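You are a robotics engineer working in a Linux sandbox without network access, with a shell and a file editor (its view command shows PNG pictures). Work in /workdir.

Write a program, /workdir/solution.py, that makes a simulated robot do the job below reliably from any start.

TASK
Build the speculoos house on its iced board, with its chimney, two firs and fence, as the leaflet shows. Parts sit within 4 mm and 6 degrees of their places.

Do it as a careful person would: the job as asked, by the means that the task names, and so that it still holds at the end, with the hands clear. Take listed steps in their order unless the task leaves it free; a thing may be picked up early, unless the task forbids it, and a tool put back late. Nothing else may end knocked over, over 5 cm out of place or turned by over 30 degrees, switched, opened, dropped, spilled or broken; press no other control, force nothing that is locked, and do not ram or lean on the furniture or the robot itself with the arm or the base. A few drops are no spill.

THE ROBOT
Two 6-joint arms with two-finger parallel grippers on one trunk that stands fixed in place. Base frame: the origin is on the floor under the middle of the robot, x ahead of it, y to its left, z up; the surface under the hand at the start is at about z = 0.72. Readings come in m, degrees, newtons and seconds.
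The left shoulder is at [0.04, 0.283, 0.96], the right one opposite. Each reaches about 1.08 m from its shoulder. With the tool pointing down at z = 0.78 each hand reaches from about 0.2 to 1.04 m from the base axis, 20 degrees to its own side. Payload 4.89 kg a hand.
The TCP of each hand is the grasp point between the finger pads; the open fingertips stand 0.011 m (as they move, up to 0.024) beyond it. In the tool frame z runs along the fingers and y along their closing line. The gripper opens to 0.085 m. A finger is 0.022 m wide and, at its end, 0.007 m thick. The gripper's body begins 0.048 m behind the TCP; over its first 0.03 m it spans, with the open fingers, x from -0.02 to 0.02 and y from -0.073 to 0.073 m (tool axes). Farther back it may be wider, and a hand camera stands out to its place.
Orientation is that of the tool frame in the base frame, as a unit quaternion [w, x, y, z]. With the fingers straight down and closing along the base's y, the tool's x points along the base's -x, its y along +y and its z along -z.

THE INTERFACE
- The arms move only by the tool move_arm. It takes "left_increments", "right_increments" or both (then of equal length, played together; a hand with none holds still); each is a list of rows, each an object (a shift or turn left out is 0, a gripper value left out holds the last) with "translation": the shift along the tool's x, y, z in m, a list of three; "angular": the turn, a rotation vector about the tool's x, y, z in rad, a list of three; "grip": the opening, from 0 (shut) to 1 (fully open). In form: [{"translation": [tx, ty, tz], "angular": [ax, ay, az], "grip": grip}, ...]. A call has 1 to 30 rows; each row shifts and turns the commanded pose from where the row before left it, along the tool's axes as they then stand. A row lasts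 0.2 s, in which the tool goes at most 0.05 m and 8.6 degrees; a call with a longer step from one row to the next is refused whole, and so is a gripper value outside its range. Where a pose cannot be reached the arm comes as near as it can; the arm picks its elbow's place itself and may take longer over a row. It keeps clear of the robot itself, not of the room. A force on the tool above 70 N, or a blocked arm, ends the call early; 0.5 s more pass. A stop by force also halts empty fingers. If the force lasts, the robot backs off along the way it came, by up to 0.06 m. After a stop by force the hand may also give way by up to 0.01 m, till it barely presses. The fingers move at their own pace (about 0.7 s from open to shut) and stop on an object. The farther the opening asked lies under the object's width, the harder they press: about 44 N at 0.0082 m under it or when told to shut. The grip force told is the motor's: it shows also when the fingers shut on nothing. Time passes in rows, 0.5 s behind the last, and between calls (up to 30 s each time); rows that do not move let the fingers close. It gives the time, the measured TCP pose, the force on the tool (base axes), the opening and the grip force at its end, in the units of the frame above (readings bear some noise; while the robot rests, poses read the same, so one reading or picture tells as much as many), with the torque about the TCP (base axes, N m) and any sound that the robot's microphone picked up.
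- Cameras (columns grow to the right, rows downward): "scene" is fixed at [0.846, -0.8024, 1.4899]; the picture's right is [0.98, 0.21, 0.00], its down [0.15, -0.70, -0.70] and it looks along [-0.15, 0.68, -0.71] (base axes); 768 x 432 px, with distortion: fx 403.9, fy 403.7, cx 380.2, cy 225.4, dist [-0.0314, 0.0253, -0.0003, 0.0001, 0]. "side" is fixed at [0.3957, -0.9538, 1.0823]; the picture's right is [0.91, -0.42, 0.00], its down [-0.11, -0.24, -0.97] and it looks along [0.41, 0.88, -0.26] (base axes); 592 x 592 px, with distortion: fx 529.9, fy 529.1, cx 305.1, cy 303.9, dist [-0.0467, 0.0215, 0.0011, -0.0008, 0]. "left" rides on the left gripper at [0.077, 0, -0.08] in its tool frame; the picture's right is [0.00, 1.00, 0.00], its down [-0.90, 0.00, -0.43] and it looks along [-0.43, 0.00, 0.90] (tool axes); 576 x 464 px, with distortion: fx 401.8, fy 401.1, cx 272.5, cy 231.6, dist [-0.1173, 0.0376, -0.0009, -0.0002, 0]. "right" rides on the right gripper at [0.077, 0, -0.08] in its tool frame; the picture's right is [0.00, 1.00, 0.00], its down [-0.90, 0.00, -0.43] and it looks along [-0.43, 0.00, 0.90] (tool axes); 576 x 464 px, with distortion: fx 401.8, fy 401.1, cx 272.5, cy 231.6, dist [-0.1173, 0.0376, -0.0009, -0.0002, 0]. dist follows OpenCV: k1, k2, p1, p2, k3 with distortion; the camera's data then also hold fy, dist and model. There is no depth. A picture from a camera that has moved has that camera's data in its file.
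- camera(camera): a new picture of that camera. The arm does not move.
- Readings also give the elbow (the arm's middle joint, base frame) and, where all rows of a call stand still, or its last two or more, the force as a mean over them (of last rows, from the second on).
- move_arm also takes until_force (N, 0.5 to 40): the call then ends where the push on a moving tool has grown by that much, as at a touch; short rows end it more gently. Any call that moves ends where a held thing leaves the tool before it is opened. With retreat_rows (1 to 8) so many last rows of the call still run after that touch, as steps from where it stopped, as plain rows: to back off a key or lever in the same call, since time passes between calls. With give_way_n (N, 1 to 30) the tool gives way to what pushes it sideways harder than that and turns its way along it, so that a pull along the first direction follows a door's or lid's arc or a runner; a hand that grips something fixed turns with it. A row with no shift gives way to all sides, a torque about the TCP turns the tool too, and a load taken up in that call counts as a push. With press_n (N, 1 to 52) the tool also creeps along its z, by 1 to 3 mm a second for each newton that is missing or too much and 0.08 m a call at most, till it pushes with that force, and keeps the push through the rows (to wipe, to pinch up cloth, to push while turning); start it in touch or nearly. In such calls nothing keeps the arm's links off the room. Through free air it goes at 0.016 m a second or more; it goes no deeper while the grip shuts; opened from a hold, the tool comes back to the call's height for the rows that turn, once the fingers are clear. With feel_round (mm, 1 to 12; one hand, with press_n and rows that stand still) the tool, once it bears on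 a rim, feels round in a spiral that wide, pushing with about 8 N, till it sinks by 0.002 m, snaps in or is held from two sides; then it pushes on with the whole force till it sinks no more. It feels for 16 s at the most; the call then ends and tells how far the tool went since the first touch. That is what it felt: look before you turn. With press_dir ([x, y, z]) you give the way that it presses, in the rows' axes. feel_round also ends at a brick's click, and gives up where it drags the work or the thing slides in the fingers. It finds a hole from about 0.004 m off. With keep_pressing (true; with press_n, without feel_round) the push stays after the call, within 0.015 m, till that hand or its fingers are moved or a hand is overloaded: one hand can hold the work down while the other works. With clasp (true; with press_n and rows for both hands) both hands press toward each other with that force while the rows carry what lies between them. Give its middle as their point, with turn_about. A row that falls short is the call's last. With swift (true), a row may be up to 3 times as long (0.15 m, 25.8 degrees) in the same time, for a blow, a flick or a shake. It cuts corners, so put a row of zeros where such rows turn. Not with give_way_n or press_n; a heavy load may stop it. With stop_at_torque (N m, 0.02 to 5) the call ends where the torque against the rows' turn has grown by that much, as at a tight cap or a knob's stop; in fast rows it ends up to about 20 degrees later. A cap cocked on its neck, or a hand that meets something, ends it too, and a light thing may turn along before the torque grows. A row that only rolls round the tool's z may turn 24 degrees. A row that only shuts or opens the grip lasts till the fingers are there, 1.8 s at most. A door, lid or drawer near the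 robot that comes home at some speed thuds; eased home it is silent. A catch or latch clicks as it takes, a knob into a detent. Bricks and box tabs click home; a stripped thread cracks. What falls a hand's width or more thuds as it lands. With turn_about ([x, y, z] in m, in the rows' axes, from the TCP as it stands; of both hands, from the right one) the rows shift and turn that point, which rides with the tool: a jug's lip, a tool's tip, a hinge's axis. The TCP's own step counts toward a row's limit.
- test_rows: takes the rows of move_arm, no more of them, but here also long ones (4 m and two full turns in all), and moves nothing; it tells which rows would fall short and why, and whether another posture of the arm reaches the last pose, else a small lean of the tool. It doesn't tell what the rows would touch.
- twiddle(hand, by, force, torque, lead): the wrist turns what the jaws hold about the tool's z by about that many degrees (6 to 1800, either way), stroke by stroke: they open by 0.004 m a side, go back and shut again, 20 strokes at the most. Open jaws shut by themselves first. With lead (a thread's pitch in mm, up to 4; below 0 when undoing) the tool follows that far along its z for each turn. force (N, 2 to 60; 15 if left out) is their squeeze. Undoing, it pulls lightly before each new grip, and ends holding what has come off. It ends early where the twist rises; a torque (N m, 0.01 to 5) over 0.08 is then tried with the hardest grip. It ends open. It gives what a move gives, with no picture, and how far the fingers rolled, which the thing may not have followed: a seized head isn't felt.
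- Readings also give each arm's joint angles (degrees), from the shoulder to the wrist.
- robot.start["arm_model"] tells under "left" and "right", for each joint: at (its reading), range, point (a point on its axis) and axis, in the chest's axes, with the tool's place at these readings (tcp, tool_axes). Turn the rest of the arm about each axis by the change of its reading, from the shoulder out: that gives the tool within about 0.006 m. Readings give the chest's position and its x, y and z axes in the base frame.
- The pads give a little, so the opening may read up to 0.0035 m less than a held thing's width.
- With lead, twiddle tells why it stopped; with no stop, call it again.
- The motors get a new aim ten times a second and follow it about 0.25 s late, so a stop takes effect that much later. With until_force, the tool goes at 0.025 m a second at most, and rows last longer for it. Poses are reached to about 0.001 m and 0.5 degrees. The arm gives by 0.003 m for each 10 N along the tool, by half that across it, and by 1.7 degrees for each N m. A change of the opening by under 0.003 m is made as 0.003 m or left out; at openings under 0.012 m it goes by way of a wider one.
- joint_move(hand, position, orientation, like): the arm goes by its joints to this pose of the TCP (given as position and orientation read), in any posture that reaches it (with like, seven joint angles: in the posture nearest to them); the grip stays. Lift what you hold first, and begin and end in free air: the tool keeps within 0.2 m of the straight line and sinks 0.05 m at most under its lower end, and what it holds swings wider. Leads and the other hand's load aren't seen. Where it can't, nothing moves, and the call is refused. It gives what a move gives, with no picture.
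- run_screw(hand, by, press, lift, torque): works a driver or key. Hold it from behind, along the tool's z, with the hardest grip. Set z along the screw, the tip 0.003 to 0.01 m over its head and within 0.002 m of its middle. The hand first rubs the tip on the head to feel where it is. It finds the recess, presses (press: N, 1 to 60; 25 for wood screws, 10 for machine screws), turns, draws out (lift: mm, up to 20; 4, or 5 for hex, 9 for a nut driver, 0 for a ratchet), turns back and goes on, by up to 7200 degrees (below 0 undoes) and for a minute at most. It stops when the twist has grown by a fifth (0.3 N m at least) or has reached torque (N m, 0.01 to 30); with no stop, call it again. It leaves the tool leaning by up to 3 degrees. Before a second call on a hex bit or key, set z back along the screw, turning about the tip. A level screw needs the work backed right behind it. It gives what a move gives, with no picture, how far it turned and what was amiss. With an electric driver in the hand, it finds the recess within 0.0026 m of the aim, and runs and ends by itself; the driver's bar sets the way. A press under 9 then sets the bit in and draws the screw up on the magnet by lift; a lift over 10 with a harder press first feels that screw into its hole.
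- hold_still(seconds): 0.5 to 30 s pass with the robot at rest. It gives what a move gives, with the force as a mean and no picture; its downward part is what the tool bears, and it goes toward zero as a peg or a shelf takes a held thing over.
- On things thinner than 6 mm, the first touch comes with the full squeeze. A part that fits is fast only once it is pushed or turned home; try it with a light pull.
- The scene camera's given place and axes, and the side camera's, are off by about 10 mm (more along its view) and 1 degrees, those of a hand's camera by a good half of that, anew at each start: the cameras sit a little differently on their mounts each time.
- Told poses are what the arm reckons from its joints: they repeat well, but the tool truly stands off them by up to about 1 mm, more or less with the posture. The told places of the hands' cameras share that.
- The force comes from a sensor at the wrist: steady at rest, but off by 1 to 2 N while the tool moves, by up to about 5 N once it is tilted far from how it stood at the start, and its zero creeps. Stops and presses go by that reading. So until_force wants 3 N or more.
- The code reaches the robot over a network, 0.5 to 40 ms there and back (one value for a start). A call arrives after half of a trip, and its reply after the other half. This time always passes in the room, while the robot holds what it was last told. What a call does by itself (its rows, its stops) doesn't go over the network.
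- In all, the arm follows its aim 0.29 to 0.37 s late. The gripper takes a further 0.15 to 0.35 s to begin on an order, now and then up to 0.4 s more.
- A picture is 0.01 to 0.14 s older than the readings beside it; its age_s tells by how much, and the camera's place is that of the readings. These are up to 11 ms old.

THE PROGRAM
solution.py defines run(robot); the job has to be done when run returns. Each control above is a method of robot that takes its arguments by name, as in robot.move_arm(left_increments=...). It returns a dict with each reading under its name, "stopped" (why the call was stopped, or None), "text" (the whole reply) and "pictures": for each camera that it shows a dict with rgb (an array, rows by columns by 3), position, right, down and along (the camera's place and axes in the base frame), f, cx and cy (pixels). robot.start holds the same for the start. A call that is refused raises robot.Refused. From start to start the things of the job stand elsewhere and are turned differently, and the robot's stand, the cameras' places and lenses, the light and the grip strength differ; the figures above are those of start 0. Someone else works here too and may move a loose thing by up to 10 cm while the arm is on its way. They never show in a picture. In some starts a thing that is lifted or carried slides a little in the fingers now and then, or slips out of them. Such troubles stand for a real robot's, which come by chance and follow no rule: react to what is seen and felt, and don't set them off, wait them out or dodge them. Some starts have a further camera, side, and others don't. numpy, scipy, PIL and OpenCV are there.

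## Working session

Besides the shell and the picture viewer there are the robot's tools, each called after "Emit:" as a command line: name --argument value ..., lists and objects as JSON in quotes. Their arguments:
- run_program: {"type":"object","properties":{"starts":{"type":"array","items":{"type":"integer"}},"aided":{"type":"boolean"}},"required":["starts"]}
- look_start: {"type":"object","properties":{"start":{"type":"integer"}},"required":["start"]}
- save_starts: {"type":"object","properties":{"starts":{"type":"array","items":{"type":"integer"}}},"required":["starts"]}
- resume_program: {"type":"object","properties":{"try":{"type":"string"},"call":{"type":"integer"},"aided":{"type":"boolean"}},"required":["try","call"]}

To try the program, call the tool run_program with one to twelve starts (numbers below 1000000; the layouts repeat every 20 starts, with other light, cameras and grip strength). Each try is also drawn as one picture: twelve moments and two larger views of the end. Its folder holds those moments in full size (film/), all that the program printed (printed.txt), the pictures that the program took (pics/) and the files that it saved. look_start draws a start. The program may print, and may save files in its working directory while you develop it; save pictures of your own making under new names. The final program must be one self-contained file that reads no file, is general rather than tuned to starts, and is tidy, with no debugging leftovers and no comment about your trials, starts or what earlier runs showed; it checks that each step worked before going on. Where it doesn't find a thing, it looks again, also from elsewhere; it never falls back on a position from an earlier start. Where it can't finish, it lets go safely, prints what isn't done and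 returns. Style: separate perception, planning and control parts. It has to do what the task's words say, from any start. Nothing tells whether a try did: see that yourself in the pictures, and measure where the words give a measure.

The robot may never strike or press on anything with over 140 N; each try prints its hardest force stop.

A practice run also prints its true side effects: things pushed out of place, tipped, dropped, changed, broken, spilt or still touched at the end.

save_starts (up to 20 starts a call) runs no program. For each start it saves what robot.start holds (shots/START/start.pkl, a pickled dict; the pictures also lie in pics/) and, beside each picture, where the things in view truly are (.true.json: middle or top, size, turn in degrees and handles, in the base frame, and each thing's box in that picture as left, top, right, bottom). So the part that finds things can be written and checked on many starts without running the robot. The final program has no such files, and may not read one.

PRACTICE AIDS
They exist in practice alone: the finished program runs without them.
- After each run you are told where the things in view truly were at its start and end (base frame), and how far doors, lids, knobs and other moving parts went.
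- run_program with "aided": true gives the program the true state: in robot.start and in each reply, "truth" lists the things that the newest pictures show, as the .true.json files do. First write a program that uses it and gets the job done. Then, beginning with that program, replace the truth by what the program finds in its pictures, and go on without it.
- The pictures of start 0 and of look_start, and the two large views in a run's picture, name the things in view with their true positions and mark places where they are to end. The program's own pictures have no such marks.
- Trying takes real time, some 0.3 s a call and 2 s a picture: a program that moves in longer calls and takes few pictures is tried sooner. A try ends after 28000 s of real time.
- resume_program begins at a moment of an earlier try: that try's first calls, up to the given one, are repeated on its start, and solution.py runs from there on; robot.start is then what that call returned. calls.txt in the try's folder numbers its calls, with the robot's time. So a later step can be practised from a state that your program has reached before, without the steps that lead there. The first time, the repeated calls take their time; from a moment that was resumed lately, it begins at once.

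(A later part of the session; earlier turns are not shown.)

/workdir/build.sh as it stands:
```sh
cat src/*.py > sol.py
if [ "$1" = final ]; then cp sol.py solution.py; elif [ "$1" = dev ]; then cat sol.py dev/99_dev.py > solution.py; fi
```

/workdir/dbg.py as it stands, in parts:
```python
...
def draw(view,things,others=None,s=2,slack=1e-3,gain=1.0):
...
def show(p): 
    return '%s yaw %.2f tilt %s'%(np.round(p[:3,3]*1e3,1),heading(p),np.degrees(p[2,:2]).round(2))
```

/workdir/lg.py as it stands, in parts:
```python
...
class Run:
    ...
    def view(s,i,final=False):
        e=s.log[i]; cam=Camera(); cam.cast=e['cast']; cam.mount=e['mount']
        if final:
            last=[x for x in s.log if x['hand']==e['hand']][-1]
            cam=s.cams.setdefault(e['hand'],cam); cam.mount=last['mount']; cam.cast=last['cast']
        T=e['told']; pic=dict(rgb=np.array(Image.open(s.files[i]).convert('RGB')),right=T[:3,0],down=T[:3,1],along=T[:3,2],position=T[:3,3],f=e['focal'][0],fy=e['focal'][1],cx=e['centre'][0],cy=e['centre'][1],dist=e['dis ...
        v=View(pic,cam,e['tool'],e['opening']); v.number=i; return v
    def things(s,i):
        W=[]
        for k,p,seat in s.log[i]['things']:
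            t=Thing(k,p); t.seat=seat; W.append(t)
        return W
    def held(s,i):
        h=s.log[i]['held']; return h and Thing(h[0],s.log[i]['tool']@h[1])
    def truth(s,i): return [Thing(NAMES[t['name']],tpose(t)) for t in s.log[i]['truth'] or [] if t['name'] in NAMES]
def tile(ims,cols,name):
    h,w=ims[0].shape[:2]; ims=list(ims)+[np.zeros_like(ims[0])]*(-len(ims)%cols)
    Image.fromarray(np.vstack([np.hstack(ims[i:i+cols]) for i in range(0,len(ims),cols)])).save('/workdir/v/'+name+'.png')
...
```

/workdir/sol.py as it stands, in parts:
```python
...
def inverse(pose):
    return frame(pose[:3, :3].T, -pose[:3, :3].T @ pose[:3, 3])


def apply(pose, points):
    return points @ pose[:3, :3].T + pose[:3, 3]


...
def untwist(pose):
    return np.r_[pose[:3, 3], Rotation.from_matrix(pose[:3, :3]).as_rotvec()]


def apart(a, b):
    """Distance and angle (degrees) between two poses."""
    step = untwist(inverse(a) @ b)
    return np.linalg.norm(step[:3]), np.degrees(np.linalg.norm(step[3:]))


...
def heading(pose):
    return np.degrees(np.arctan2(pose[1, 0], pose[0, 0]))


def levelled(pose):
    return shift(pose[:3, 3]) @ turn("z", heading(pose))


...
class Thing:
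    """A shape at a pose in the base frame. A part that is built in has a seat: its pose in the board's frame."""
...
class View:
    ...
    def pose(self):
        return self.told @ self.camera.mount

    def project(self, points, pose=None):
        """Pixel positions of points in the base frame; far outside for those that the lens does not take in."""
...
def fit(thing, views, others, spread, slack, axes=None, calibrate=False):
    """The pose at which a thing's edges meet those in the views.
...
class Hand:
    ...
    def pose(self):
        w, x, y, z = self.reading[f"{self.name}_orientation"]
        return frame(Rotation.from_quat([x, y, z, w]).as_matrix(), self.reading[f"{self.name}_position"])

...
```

Emit:
run_program --starts '[21,66,23]' --aided true

```text
start 21: the program ran to its end; ended at 167 s after 118 calls; force stops 0; side effects: none; picture: runs/012_start21/film.png
truly, at the start (base frame, m): iced cake board middle [0.746, 0.063, 0.731], turned -93.0 degrees; door gable middle [0.781, 0.365, 0.791], turned -88.0 degrees; window gable middle [0.831, 0.367, 0.791], turned -88.0 degrees; biscuit side wall middle [0.731, 0.363, 0.767], turned -88.0 degrees; biscuit fence middle [0.624, 0.405, 0.749], turned -88.0 degrees; biscuit roof half middle [0.652, -0.31, 0.741], turned -90.0 degrees; forked fir half middle [0.718, -0.205, 0.766], turned -90.0 degrees; pointed fir half middle [0.818, -0.205, 0.773], turned -90.0 degrees; biscuit side wall middle [0.681, 0.361, 0.767], turned -88.0 degrees; biscuit fence middle [0.628, 0.313, 0.749], turned -88.0 degrees; biscuit roof half middle [0.782, -0.31, 0.741], turned -90.0 degrees; forked fir half middle [0.668, -0.205, 0.766], turned -90.0 degrees; pointed fir half middle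 [0.768, -0.205, 0.773], turned -90.0 degrees; biscuit chimney middle [0.627, -0.171, 0.751], turned 93.0 degrees; biscuit wall rack middle [0.726, 0.363, 0.731], turned -88.0 degrees; yellow t-shirt middle [0.711, 0.605, 0.755], its own corners (two of the hem, then the upper outer ends) [[0.624, 0.584, 0.729], [0.705, 0.569, 0.722], [0.789, 0.534, 0.721], [0.67, 0.689, 0.727]], the middle of its top edge [0.796, 0.64, 0.731], 21% lying open
truly, at the end (base frame, m): iced cake board middle [0.746, 0.063, 0.731], turned -93.0 degrees; door gable middle [0.781, 0.365, 0.791], turned -88.0 degrees; window gable middle [0.831, 0.367, 0.791], turned -88.0 degrees; biscuit side wall middle [0.731, 0.363, 0.767], turned -88.0 degrees; biscuit fence middle [0.624, 0.405, 0.749], turned -88.0 degrees; biscuit roof half middle [0.652, -0.31, 0.741], turned -90.0 degrees; forked fir half middle [0.718, -0.205, 0.766], turned -90.0 degrees; pointed fir half middle [0.818, -0.205, 0.773], turned -90.0 degrees; biscuit side wall middle [0.681, 0.361, 0.767], turned -88.0 degrees; biscuit fence middle [0.628, 0.313, 0.749], turned -88.0 degrees; biscuit roof half middle [0.782, -0.31, 0.741], turned -90.0 degrees; forked fir half middle [0.668, -0.205, 0.766], turned -90.0 degrees; pointed fir half middle [0.768, -0.205, 0.773], turned -90.0 degrees; biscuit chimney middle [0.627, -0.171, 0.751], turned 93.0 degrees; biscuit wall rack middle [0.726, 0.363, 0.731], turned -88.0 degrees; biscuit roof rack middle [0.718, -0.26, 0.731], turned -90.0 degrees
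0.0/27 0.0/28
door 6.7/3>6.5/28 6.5/2>6.5/10 6.5/4>6.5/15 6.5/0>6.5/6 6.5/1>6.5/9 6.5/1>6.0/33
bisc 6.7/4>6.7/6 6.7/2>6.7/13 6.7/2>6.7/14 6.7/2>6.7/9 6.7/4>6.5/30 6.7/0>6.7/12
fork 6.7/2>6.7/29 6.7/2>6.7/12 6.7/0>6.5/29 6.7/1>6.5/29 6.7/2>6.5/30 6.7/1>6.5/15
poin 6.7/0>6.7/10 6.7/5>6.7/13 6.7/1>6.7/16 6.7/3>6.5/30 6.7/0>6.5/31 6.7/0>6.5/32

start 66: the program ran to its end; ended at 161 s after 118 calls; force stops 0; side effects: none; picture: runs/012_start66/film.png
truly, at the start (base frame, m): iced cake board middle [0.721, -0.03, 0.731], turned -85.0 degrees; door gable middle [0.771, 0.265, 0.791], turned -86.0 degrees; window gable middle [0.82, 0.269, 0.791], turned -86.0 degrees; biscuit side wall middle [0.721, 0.261, 0.767], turned -86.0 degrees; biscuit fence middle [0.613, 0.299, 0.749], turned -86.0 degrees; biscuit roof half middle [0.599, -0.428, 0.741], turned 162.0 degrees; forked fir half middle [0.717, -0.306, 0.766], turned -91.0 degrees; pointed fir half middle [0.817, -0.308, 0.773], turned -91.0 degrees; biscuit side wall middle [0.671, 0.257, 0.767], turned -86.0 degrees; biscuit fence middle [0.62, 0.207, 0.749], turned -86.0 degrees; biscuit roof half middle [0.762, -0.422, 0.741], turned 12.0 degrees; forked fir half middle [0.667, -0.305, 0.766], turned -91.0 degrees; pointed fir half middle [0.767, -0.307, 0.773], turned -91.0 degrees; biscuit chimney middle [0.579, -0.29, 0.746], turned -38.0 degrees; biscuit roof rack middle [0.716, -0.361, 0.731], turned -91.0 degrees; biscuit wall rack middle [0.716, 0.261, 0.731], turned -86.0 degrees
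truly, at the end (base frame, m): iced cake board middle [0.721, -0.03, 0.731], turned -85.0 degrees; door gable middle [0.751, 0.263, 0.788], turned -86.0 degrees; window gable middle [0.82, 0.269, 0.791], turned -86.0 degrees; biscuit side wall middle [0.721, 0.261, 0.767], turned -86.0 degrees; biscuit fence middle [0.613, 0.299, 0.749], turned -86.0 degrees; biscuit roof half middle [0.599, -0.428, 0.741], turned 162.0 degrees; forked fir half middle [0.717, -0.306, 0.766], turned -91.0 degrees; pointed fir half middle [0.817, -0.308, 0.773], turned -91.0 degrees; biscuit side wall middle [0.671, 0.257, 0.767], turned -86.0 degrees; biscuit fence middle [0.62, 0.207, 0.749], turned -86.0 degrees; biscuit roof half middle [0.762, -0.422, 0.741], turned 12.0 degrees; forked fir half middle [0.668, -0.305, 0.766], turned -91.0 degrees; pointed fir half middle [0.766, -0.307, 0.773], turned -91.0 degrees; biscuit chimney middle [0.579, -0.29, 0.746], turned -38.0 degrees; biscuit wall rack middle [0.716, 0.261, 0.731], turned -86.0 degrees; biscuit roof rack middle [0.716, -0.361, 0.731], turned -91.0 degrees
0.0/33 0.0/36
door 6.8/4>5.5/36 6.5/0>5.1/18 5.5/0>5.1/43 6.1/0>6.1/0 6.5/0>4.7/23 6.1/0>4.7/41
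bisc 7.2/0>5.5/34 6.1/0>5.1/42 6.8/0>5.1/13 5.5/0>5.5/0 6.5/0>12.0/0 6.5/0>11.6/0
fork 6.8/1>5.1/34 6.8/0>5.1/8 5.5/0>4.7/43 6.1/0>6.1/0 6.8/0>4.7/7 6.1/0>4.4/42
poin 6.8/0>5.5/35 6.5/0>12.0/1 6.1/0>10.1/1 6.8/0>5.5/7 6.5/0>5.5/9 5.5/1>5.5/16

start 23: the program ran to its end; ended at 168 s after 118 calls; force stops 0; side effects: none; picture: runs/012_start23/film.png
truly, at the start (base frame, m): iced cake board middle [0.609, 0.056, 0.731], turned 146.0 degrees; door gable middle [0.727, 0.35, 0.791], turned -90.0 degrees; window gable middle [0.777, 0.35, 0.791], turned -90.0 degrees; biscuit side wall middle [0.677, 0.35, 0.767], turned -90.0 degrees; biscuit fence middle [0.572, 0.396, 0.749], turned -90.0 degrees; biscuit roof half middle [0.518, -0.28, 0.74], turned 136.0 degrees; forked fir half middle [0.672, -0.19, 0.766], turned -90.0 degrees; pointed fir half middle [0.772, -0.19, 0.773], turned -90.0 degrees; biscuit side wall middle [0.627, 0.35, 0.767], turned -90.0 degrees; biscuit fence middle [0.572, 0.304, 0.749], turned -90.0 degrees; biscuit roof half middle [0.817, -0.31, 0.74], turned -70.0 degrees; forked fir half middle [0.622, -0.19, 0.766], turned -90.0 degrees; pointed fir half middle [0.722, -0.19, 0.773], turned -90.0 degrees; biscuit chimney middle [0.53, -0.171, 0.746], turned -20.0 degrees; biscuit wall rack middle [0.672, 0.35, 0.731], turned -90.0 degrees; biscuit roof rack middle [0.672, -0.245, 0.731], turned -90.0 degrees
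truly, at the end (base frame, m): iced cake board middle [0.609, 0.056, 0.731], turned 146.0 degrees; door gable middle [0.727, 0.35, 0.791], turned -90.0 degrees; window gable middle [0.777, 0.35, 0.791], turned -90.0 degrees; biscuit side wall middle [0.677, 0.35, 0.767], turned -90.0 degrees; biscuit fence middle [0.572, 0.396, 0.749], turned -90.0 degrees; biscuit roof half middle [0.518, -0.28, 0.74], turned 136.0 degrees; forked fir half middle [0.672, -0.19, 0.766], turned -90.0 degrees; pointed fir half middle [0.772, -0.19, 0.773], turned -90.0 degrees; biscuit side wall middle [0.627, 0.35, 0.767], turned -90.0 degrees; biscuit fence middle [0.572, 0.304, 0.749], turned -90.0 degrees; biscuit roof half middle [0.818, -0.31, 0.74], turned -70.0 degrees; forked fir half middle [0.622, -0.19, 0.766], turned -90.0 degrees; pointed fir half middle [0.722, -0.19, 0.773], turned -90.0 degrees; biscuit chimney middle [0.53, -0.171, 0.746], turned -20.0 degrees; biscuit wall rack middle [0.672, 0.35, 0.731], turned -90.0 degrees; biscuit roof rack middle [0.672, -0.245, 0.731], turned -90.0 degrees
0.0/17 0.0/18
door 6.8/2>6.8/18 6.8/3>6.8/18 6.8/2>6.8/10 6.8/3>6.8/4 6.8/0>6.8/7 6.8/2>6.8/18
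bisc 6.8/2>6.8/18 6.8/0>6.8/7 6.8/2>6.8/18 6.8/1>6.8/5 6.8/2>6.8/18 6.8/2>6.8/18
fork 6.8/2>6.8/18 6.8/3>6.8/19 6.8/3>6.8/10 6.8/1>6.8/6 6.8/0>6.8/8 6.8/1>6.8/10
poin 6.8/2>6.8/6 6.8/1>6.8/8 6.8/0>6.8/10 6.8/0>6.8/20 6.8/1>6.8/18 6.8/2>6.8/10
```

```bash
cd /workdir; sh build.sh dev; cat > t10.py <<'EOF'
from lg import *
r=Run(10)
ims=[]
for i,k in ((60,'forked fir'),(61,'forked fir'),(73,'pointed fir')):
    v=r.view(i); W=r.things(i); t=min([q for q in W if q.kind==k],key=lambda q:np.linalg.norm(q.centre-r.log[i+(i==60)]['tool'][:3,3]))
    p=levelled(t.pose); p[2,3]=.729
    f=fit(Thing(k,p),[v],[q for q in W if q is not t],(6,4,.05,.05,.05,3),3e-3); print(show(f.pose),f[1:],r.log[i]['table'])
    u=v.project(f.pose[None,:3,3]+[0,0,.04])[0]*4; x,y=int(np.clip(u[0]-300,0,2304-600)),int(np.clip(u[1]-450,0,1856-900))
    ims.append(draw(v,[Thing(k,f.pose)],[q for q in W if q is not t],s=4,slack=2e-3,gain=1.4)[y:y+900,x:x+600])
for i in (87,63,45):
    v=r.view(i); W=r.things(i); im=draw(v,[q for q in W if q.kind=='board'],[q for q in W if q.kind=='board' or q.seat is not None]+[r.held(i)],s=2,slack=2e-3)
    ims.append(np.pad(cv2.resize(im,(600,483),interpolation=cv2.INTER_AREA),((0,417),(0,0),(0,0))))
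tile(ims,3,'a'); Image.open('v/a.png').crop((0,0,1800,1390)).save('v/a.png')
print([t for t in r.log[60]['truth'] if 'fir' in t['name']][:3])
EOF
OMP_NUM_THREADS=1 python3 t10.py
```

```text
[ 772.5 -289.7  729. ] yaw -89.86 tilt [0.   0.01] (0.7261538461538461, 236) 0.7185602029928021
[ 771.4 -289.9  729. ] yaw -90.04 tilt [ 0.   -0.02] (0.9282296650717703, 194) 0.7185602029928021
[ 821.9 -290.4  729. ] yaw -90.04 tilt [-0.01 -0.  ] (0.8571428571428571, 132) 0.7185602029928021
[{'name': 'forked fir half', 'centre': [0.772, -0.29, 0.766], 'size': [0.064, 0.007, 0.074], 'yaw': -90.0, 'tilt': 0, 'foot_top_z': [0.729, 0.803]}, {'name': 'pointed fir half', 'centre': [0.872, -0.29, 0.773], 'size': [0.064, 0.007, 0.088], 'yaw': -90.0, 'tilt': 0, 'foot_top_z': [0.729, 0.817]}, {'name': 'forked fir half', 'centre': [0.722, -0.29, 0.766], 'size': [0.064, 0.007, 0.074], 'yaw': -90.0, 'tilt': 0, 'foot_top_z': [0.729, 0.803]}]
```

View /workdir/v/a.png

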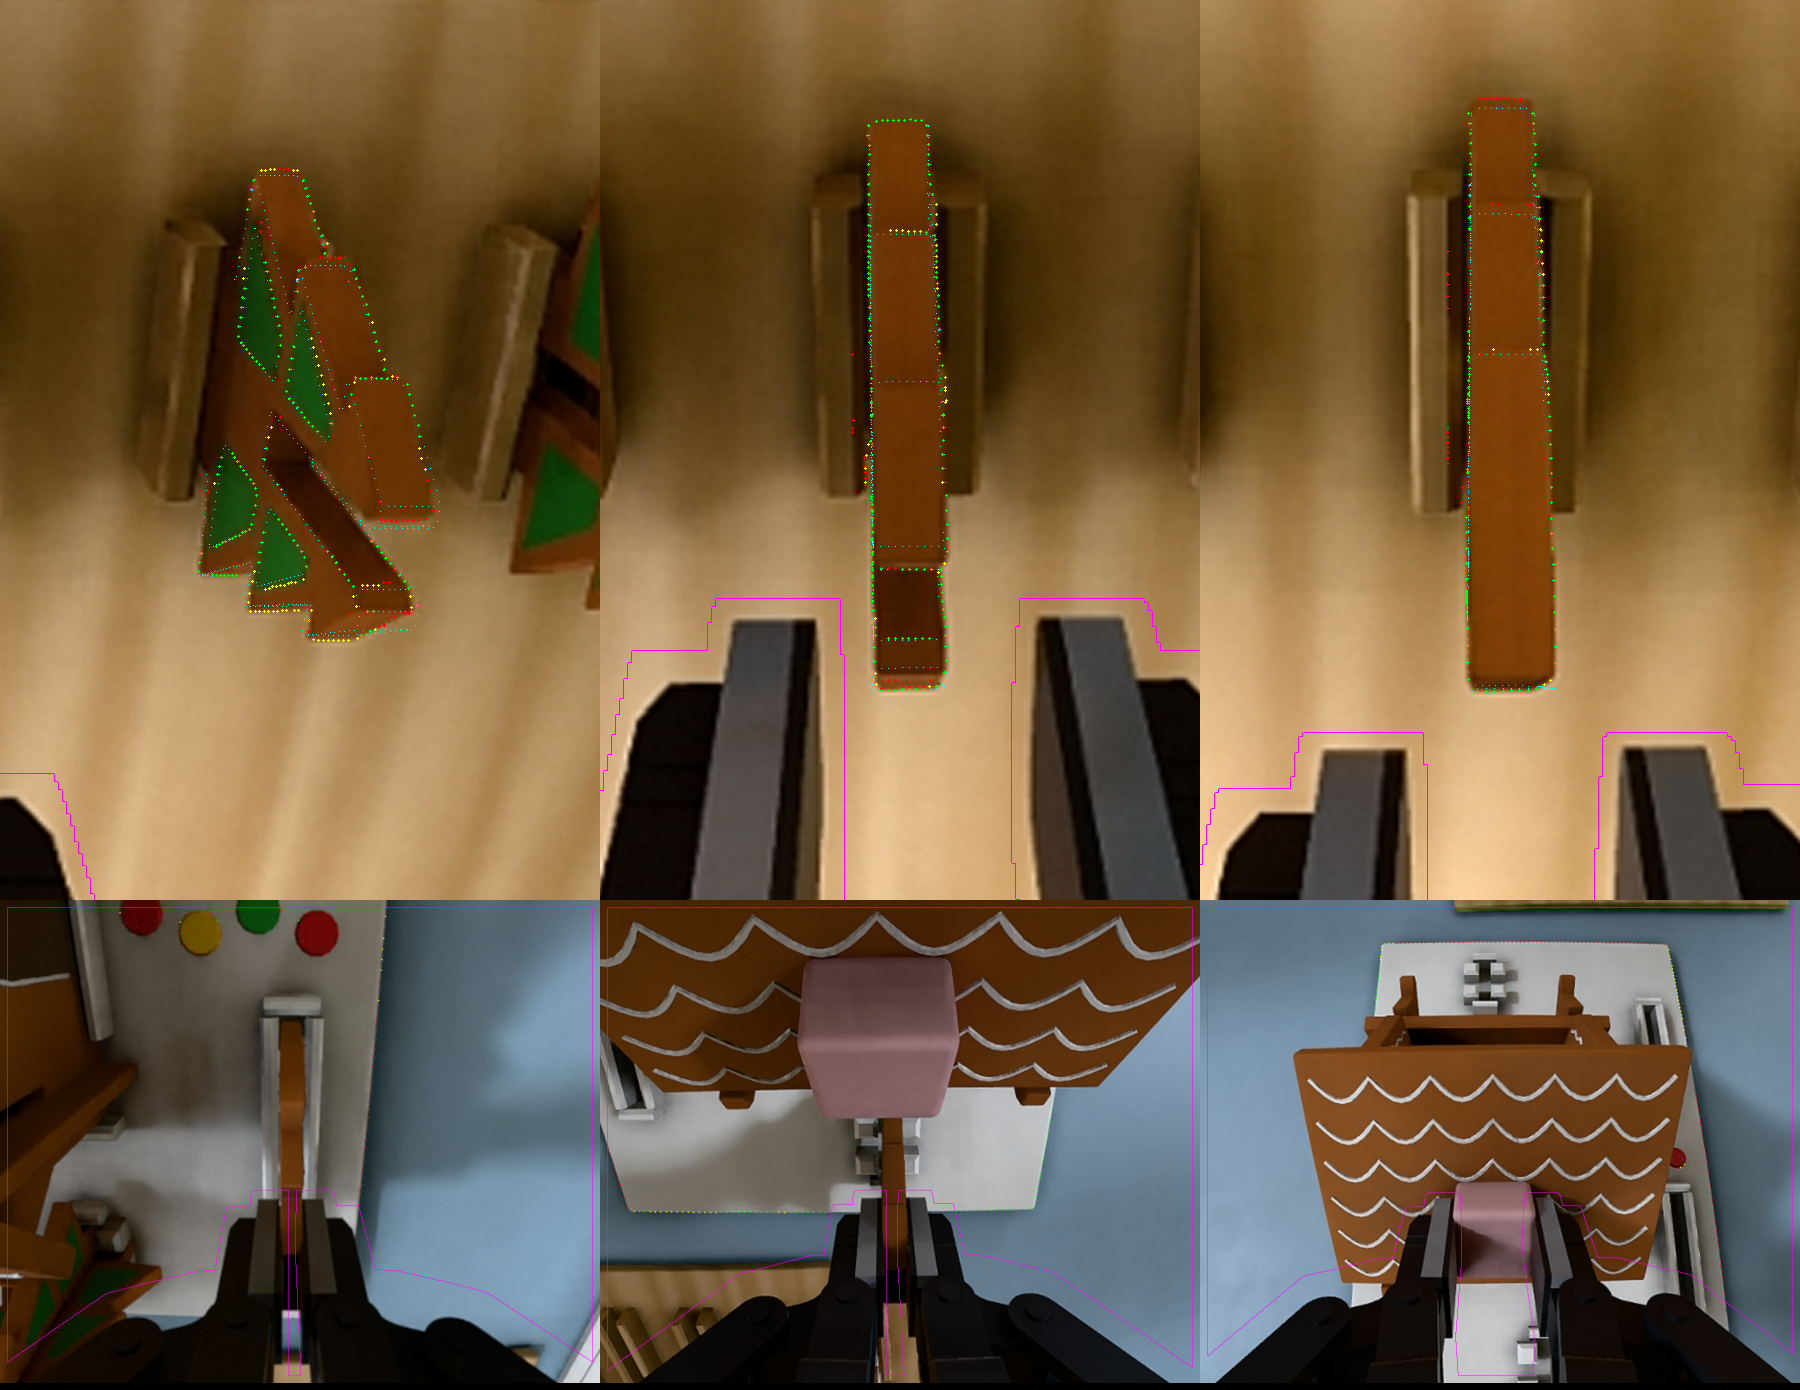

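```bash
cd /workdir; grep -e 'fit board \[[28],' runs/010_start0/trace.txt | cut -c40-200 | sed -n '3p;6p'; cat > t11.py <<'EOF'
from lg import *
import sys
r=Run(sys.argv[1]); fixz=len(sys.argv)>2
def dd(a,b):
    s=untwist(inverse(a)@b); return '%s %s'%(np.round(s[:3]*1e3,1),np.degrees(s[3:]).round(2))
B=[t for t in r.truth(2) if t.kind=='board'][0]
cams={}; ref={}
for ids in (range(2,8),range(8,14)):
    vs=[r.view(i) for i in ids]
    for v in vs: v.camera=vs[0].camera
    vs[0].camera.mount=np.eye(4)
    f=fit(Thing('board',B.pose),vs,[],(10,10,3,.1,.1,4),12e-3,calibrate=True)
    p=levelled(f.pose)
    if fixz: p[2,3]=.732
    f=fit(Thing('board',p),vs,[],(10,10,.01 if fixz else 3,.02,.02,4),3e-3,calibrate=True)
    h=r.log[ids[0]]['hand']; cams[h]=vs[0].camera; ref[h]=f.pose
    print(h,dd(B.pose,f.pose),dd(np.eye(4),vs[0].camera.mount))
prev=None; n=0
for i,e in enumerate(r.log):
    n=n+1 if e['held'] else 0
    if n==1: W0=r.things(i); h=r.held(i); own=min(range(len(W0)),key=lambda k:apart(W0[k].pose,h.pose)[0]+(W0[k].kind!=h.kind))
    if n==2:
        v=r.view(i); v.camera=cams[e['hand']]; W=r.things(i); h=r.held(i); del W[own]
        oth=[t for t in W if t.kind!='board']+[h]
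        f=fit(Thing('board',ref[e['hand']]),[v],oth,(2,2,.15,.02,.02,.5),3e-3)
        g=fit(h,[v],W,HELD_FAST,2e-3,e['tool']@mm(z=12))
        # errors at the part's place, in tool axes
        p=h.pose[:3,3].copy(); R=e['tool'][:3,:3]
        eb=(apply(f.pose@inverse(ref[e['hand']]),p)-p)@R*1e3; eh=(g.pose[:3,3]-p)@R*1e3
        print(i,e['hand'][0],'%-12s'%h.kind,'board',eb.round(1),'%.2f'%(heading(f.pose)-heading(ref[e['hand']])),f.count,'held',eh.round(1),'%.2f'%((heading(g.pose)-heading(h.pose)+180)%360-180),'%.2f'%g.share)
EOF
OMP_NUM_THREADS=1 python3 t11.py 010;  OMP_NUM_THREADS=1 python3 t11.py 010 fix
```

```text
[-0. -0.  0.] [-0.  0. -0.] 1.00 2135 ('[697.3 -38.3 731.6] y90.2 t[-0. -0.]', '[ -2.9  -1.5 -10.1] [-0.2  0.1  0.1]')
13] [-0.  0. -0.] [-0.  0. -0.] 1.00 2095 ('[695.8 -40.3 730.6] y89.7 t[-0. -0.]', '[-1.4  0.9  8.4] [ 0.2 -0.2  0.2]')
right [ 0.7 -1.3 -0.4] [-0.   0.   0.2] [ -2.9  -1.4 -10.1] [-0.19  0.06  0.15]
left [-1.3  0.2 -1.4] [-0.    0.   -0.27] [-1.5  1.   8.5] [ 0.21 -0.23  0.16]
21 l door gable   board [-0.1 -0.1 -0. ] 0.00 195 held [-0.1 -0.4 -0. ] -0.15 0.81
27 l window gable board [-0.9 -0.1 -0. ] 0.06 66 held [ 0.3 -0.8 -0.4] -0.08 0.73
33 l side wall    board [-0.4  0.  -0. ] 0.00 249 held [ 0.8 -0.5  0.1] -0.05 0.64
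39 l side wall    board [-0.5 -0.  -0. ] 0.01 221 held [ 1.2 -1.   0.2] 0.08 0.67
45 r roof         board [-0.5  0.2 -0.5] 0.05 166 held [-0.6  0.1  0.4] 0.45 0.67
51 r roof         board [-1.   0.6 -0.9] -0.09 164 held [-1.4 -0.1  0.2] 0.20 0.60
57 r chimney      board [-0.4  0.5 -0. ] -0.03 119 held [-0.7  0.1 -0.4] 0.01 0.47
63 r forked fir   board [-0.3  0.  -0.1] 0.04 83 held [-0.  0. -0.] 0.05 0.83
69 r forked fir   board [-0.3  1.1 -0. ] 0.02 164 held [-0.8 -0.2 -0.3] -0.04 0.91
75 r pointed fir  board [-0.1 -0.1 -0. ] -0.02 141 held [-0.   0.2  0.4] -0.28 1.00
81 r pointed fir  board [ 0.6 -0.3  0. ] -0.07 98 held [0.2 0.2 0.3] -0.27 0.94
87 l fence        board [ 0.3 -0.1  0. ] -0.14 71 held [-0.3 -0.8  0.1] 0.09 0.63
93 l fence        board [ 0.5 -0.2 -0. ] 0.03 70 held [ 0.3 -0.8  0.1] -0.10 0.89
right [ 0.7 -1.3 -0. ] [0.   0.   0.21] [ -2.9  -1.4 -10.5] [-0.21  0.06  0.13]
left [-1.2  0.1 -0. ] [ 0.   -0.   -0.24] [-1.6  0.8  7.1] [ 0.07 -0.21  0.18]
21 l door gable   board [ 0.2 -0.3  0. ] -0.03 194 held [ 0.6 -0.6 -0.6] -0.17 0.74
27 l window gable board [-0.9 -0.2 -0. ] 0.03 68 held [ 0.8 -1.  -0.5] -0.11 0.71
33 l side wall    board [-0.1  0.1 -0. ] -0.04 250 held [ 0.6 -0.6  0.1] -0.05 0.62
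39 l side wall    board [-0.2 -0.1 -0. ] -0.01 222 held [ 1.2 -1.   0.2] 0.07 0.80
45 r roof         board [-0.7  0.2 -0.7] 0.06 167 held [-0.5  0.1  0.3] 0.47 0.72
51 r roof         board [-1.2  0.7 -1.1] -0.09 164 held [-1.4 -0.   0.1] 0.24 0.61
57 r chimney      board [-0.4  0.5  0. ] -0.03 119 held [-0.9  0.2 -0.6] 0.02 0.48
63 r forked fir   board [-0.2  0.1 -0.1] 0.04 83 held [-0.  0. -0.] 0.04 0.78
69 r forked fir   board [-0.3  1.2 -0. ] 0.02 164 held [-0.8 -0.1 -0.3] -0.04 0.80
75 r pointed fir  board [ 0.  -0.1 -0. ] -0.02 140 held [-0.1  0.3  0.3] -0.28 1.00
81 r pointed fir  board [ 0.8 -0.3  0. ] -0.07 98 held [0.2 0.2 0.2] -0.28 0.95
87 l fence        board [ 0.6 -0.3  0.1] -0.20 71 held [-0.1 -0.8  0.1] 0.15 0.67
93 l fence        board [ 0.8 -0.4 -0. ] 0.01 70 held [ 0.3 -0.9  0.1] -0.16 0.88
```

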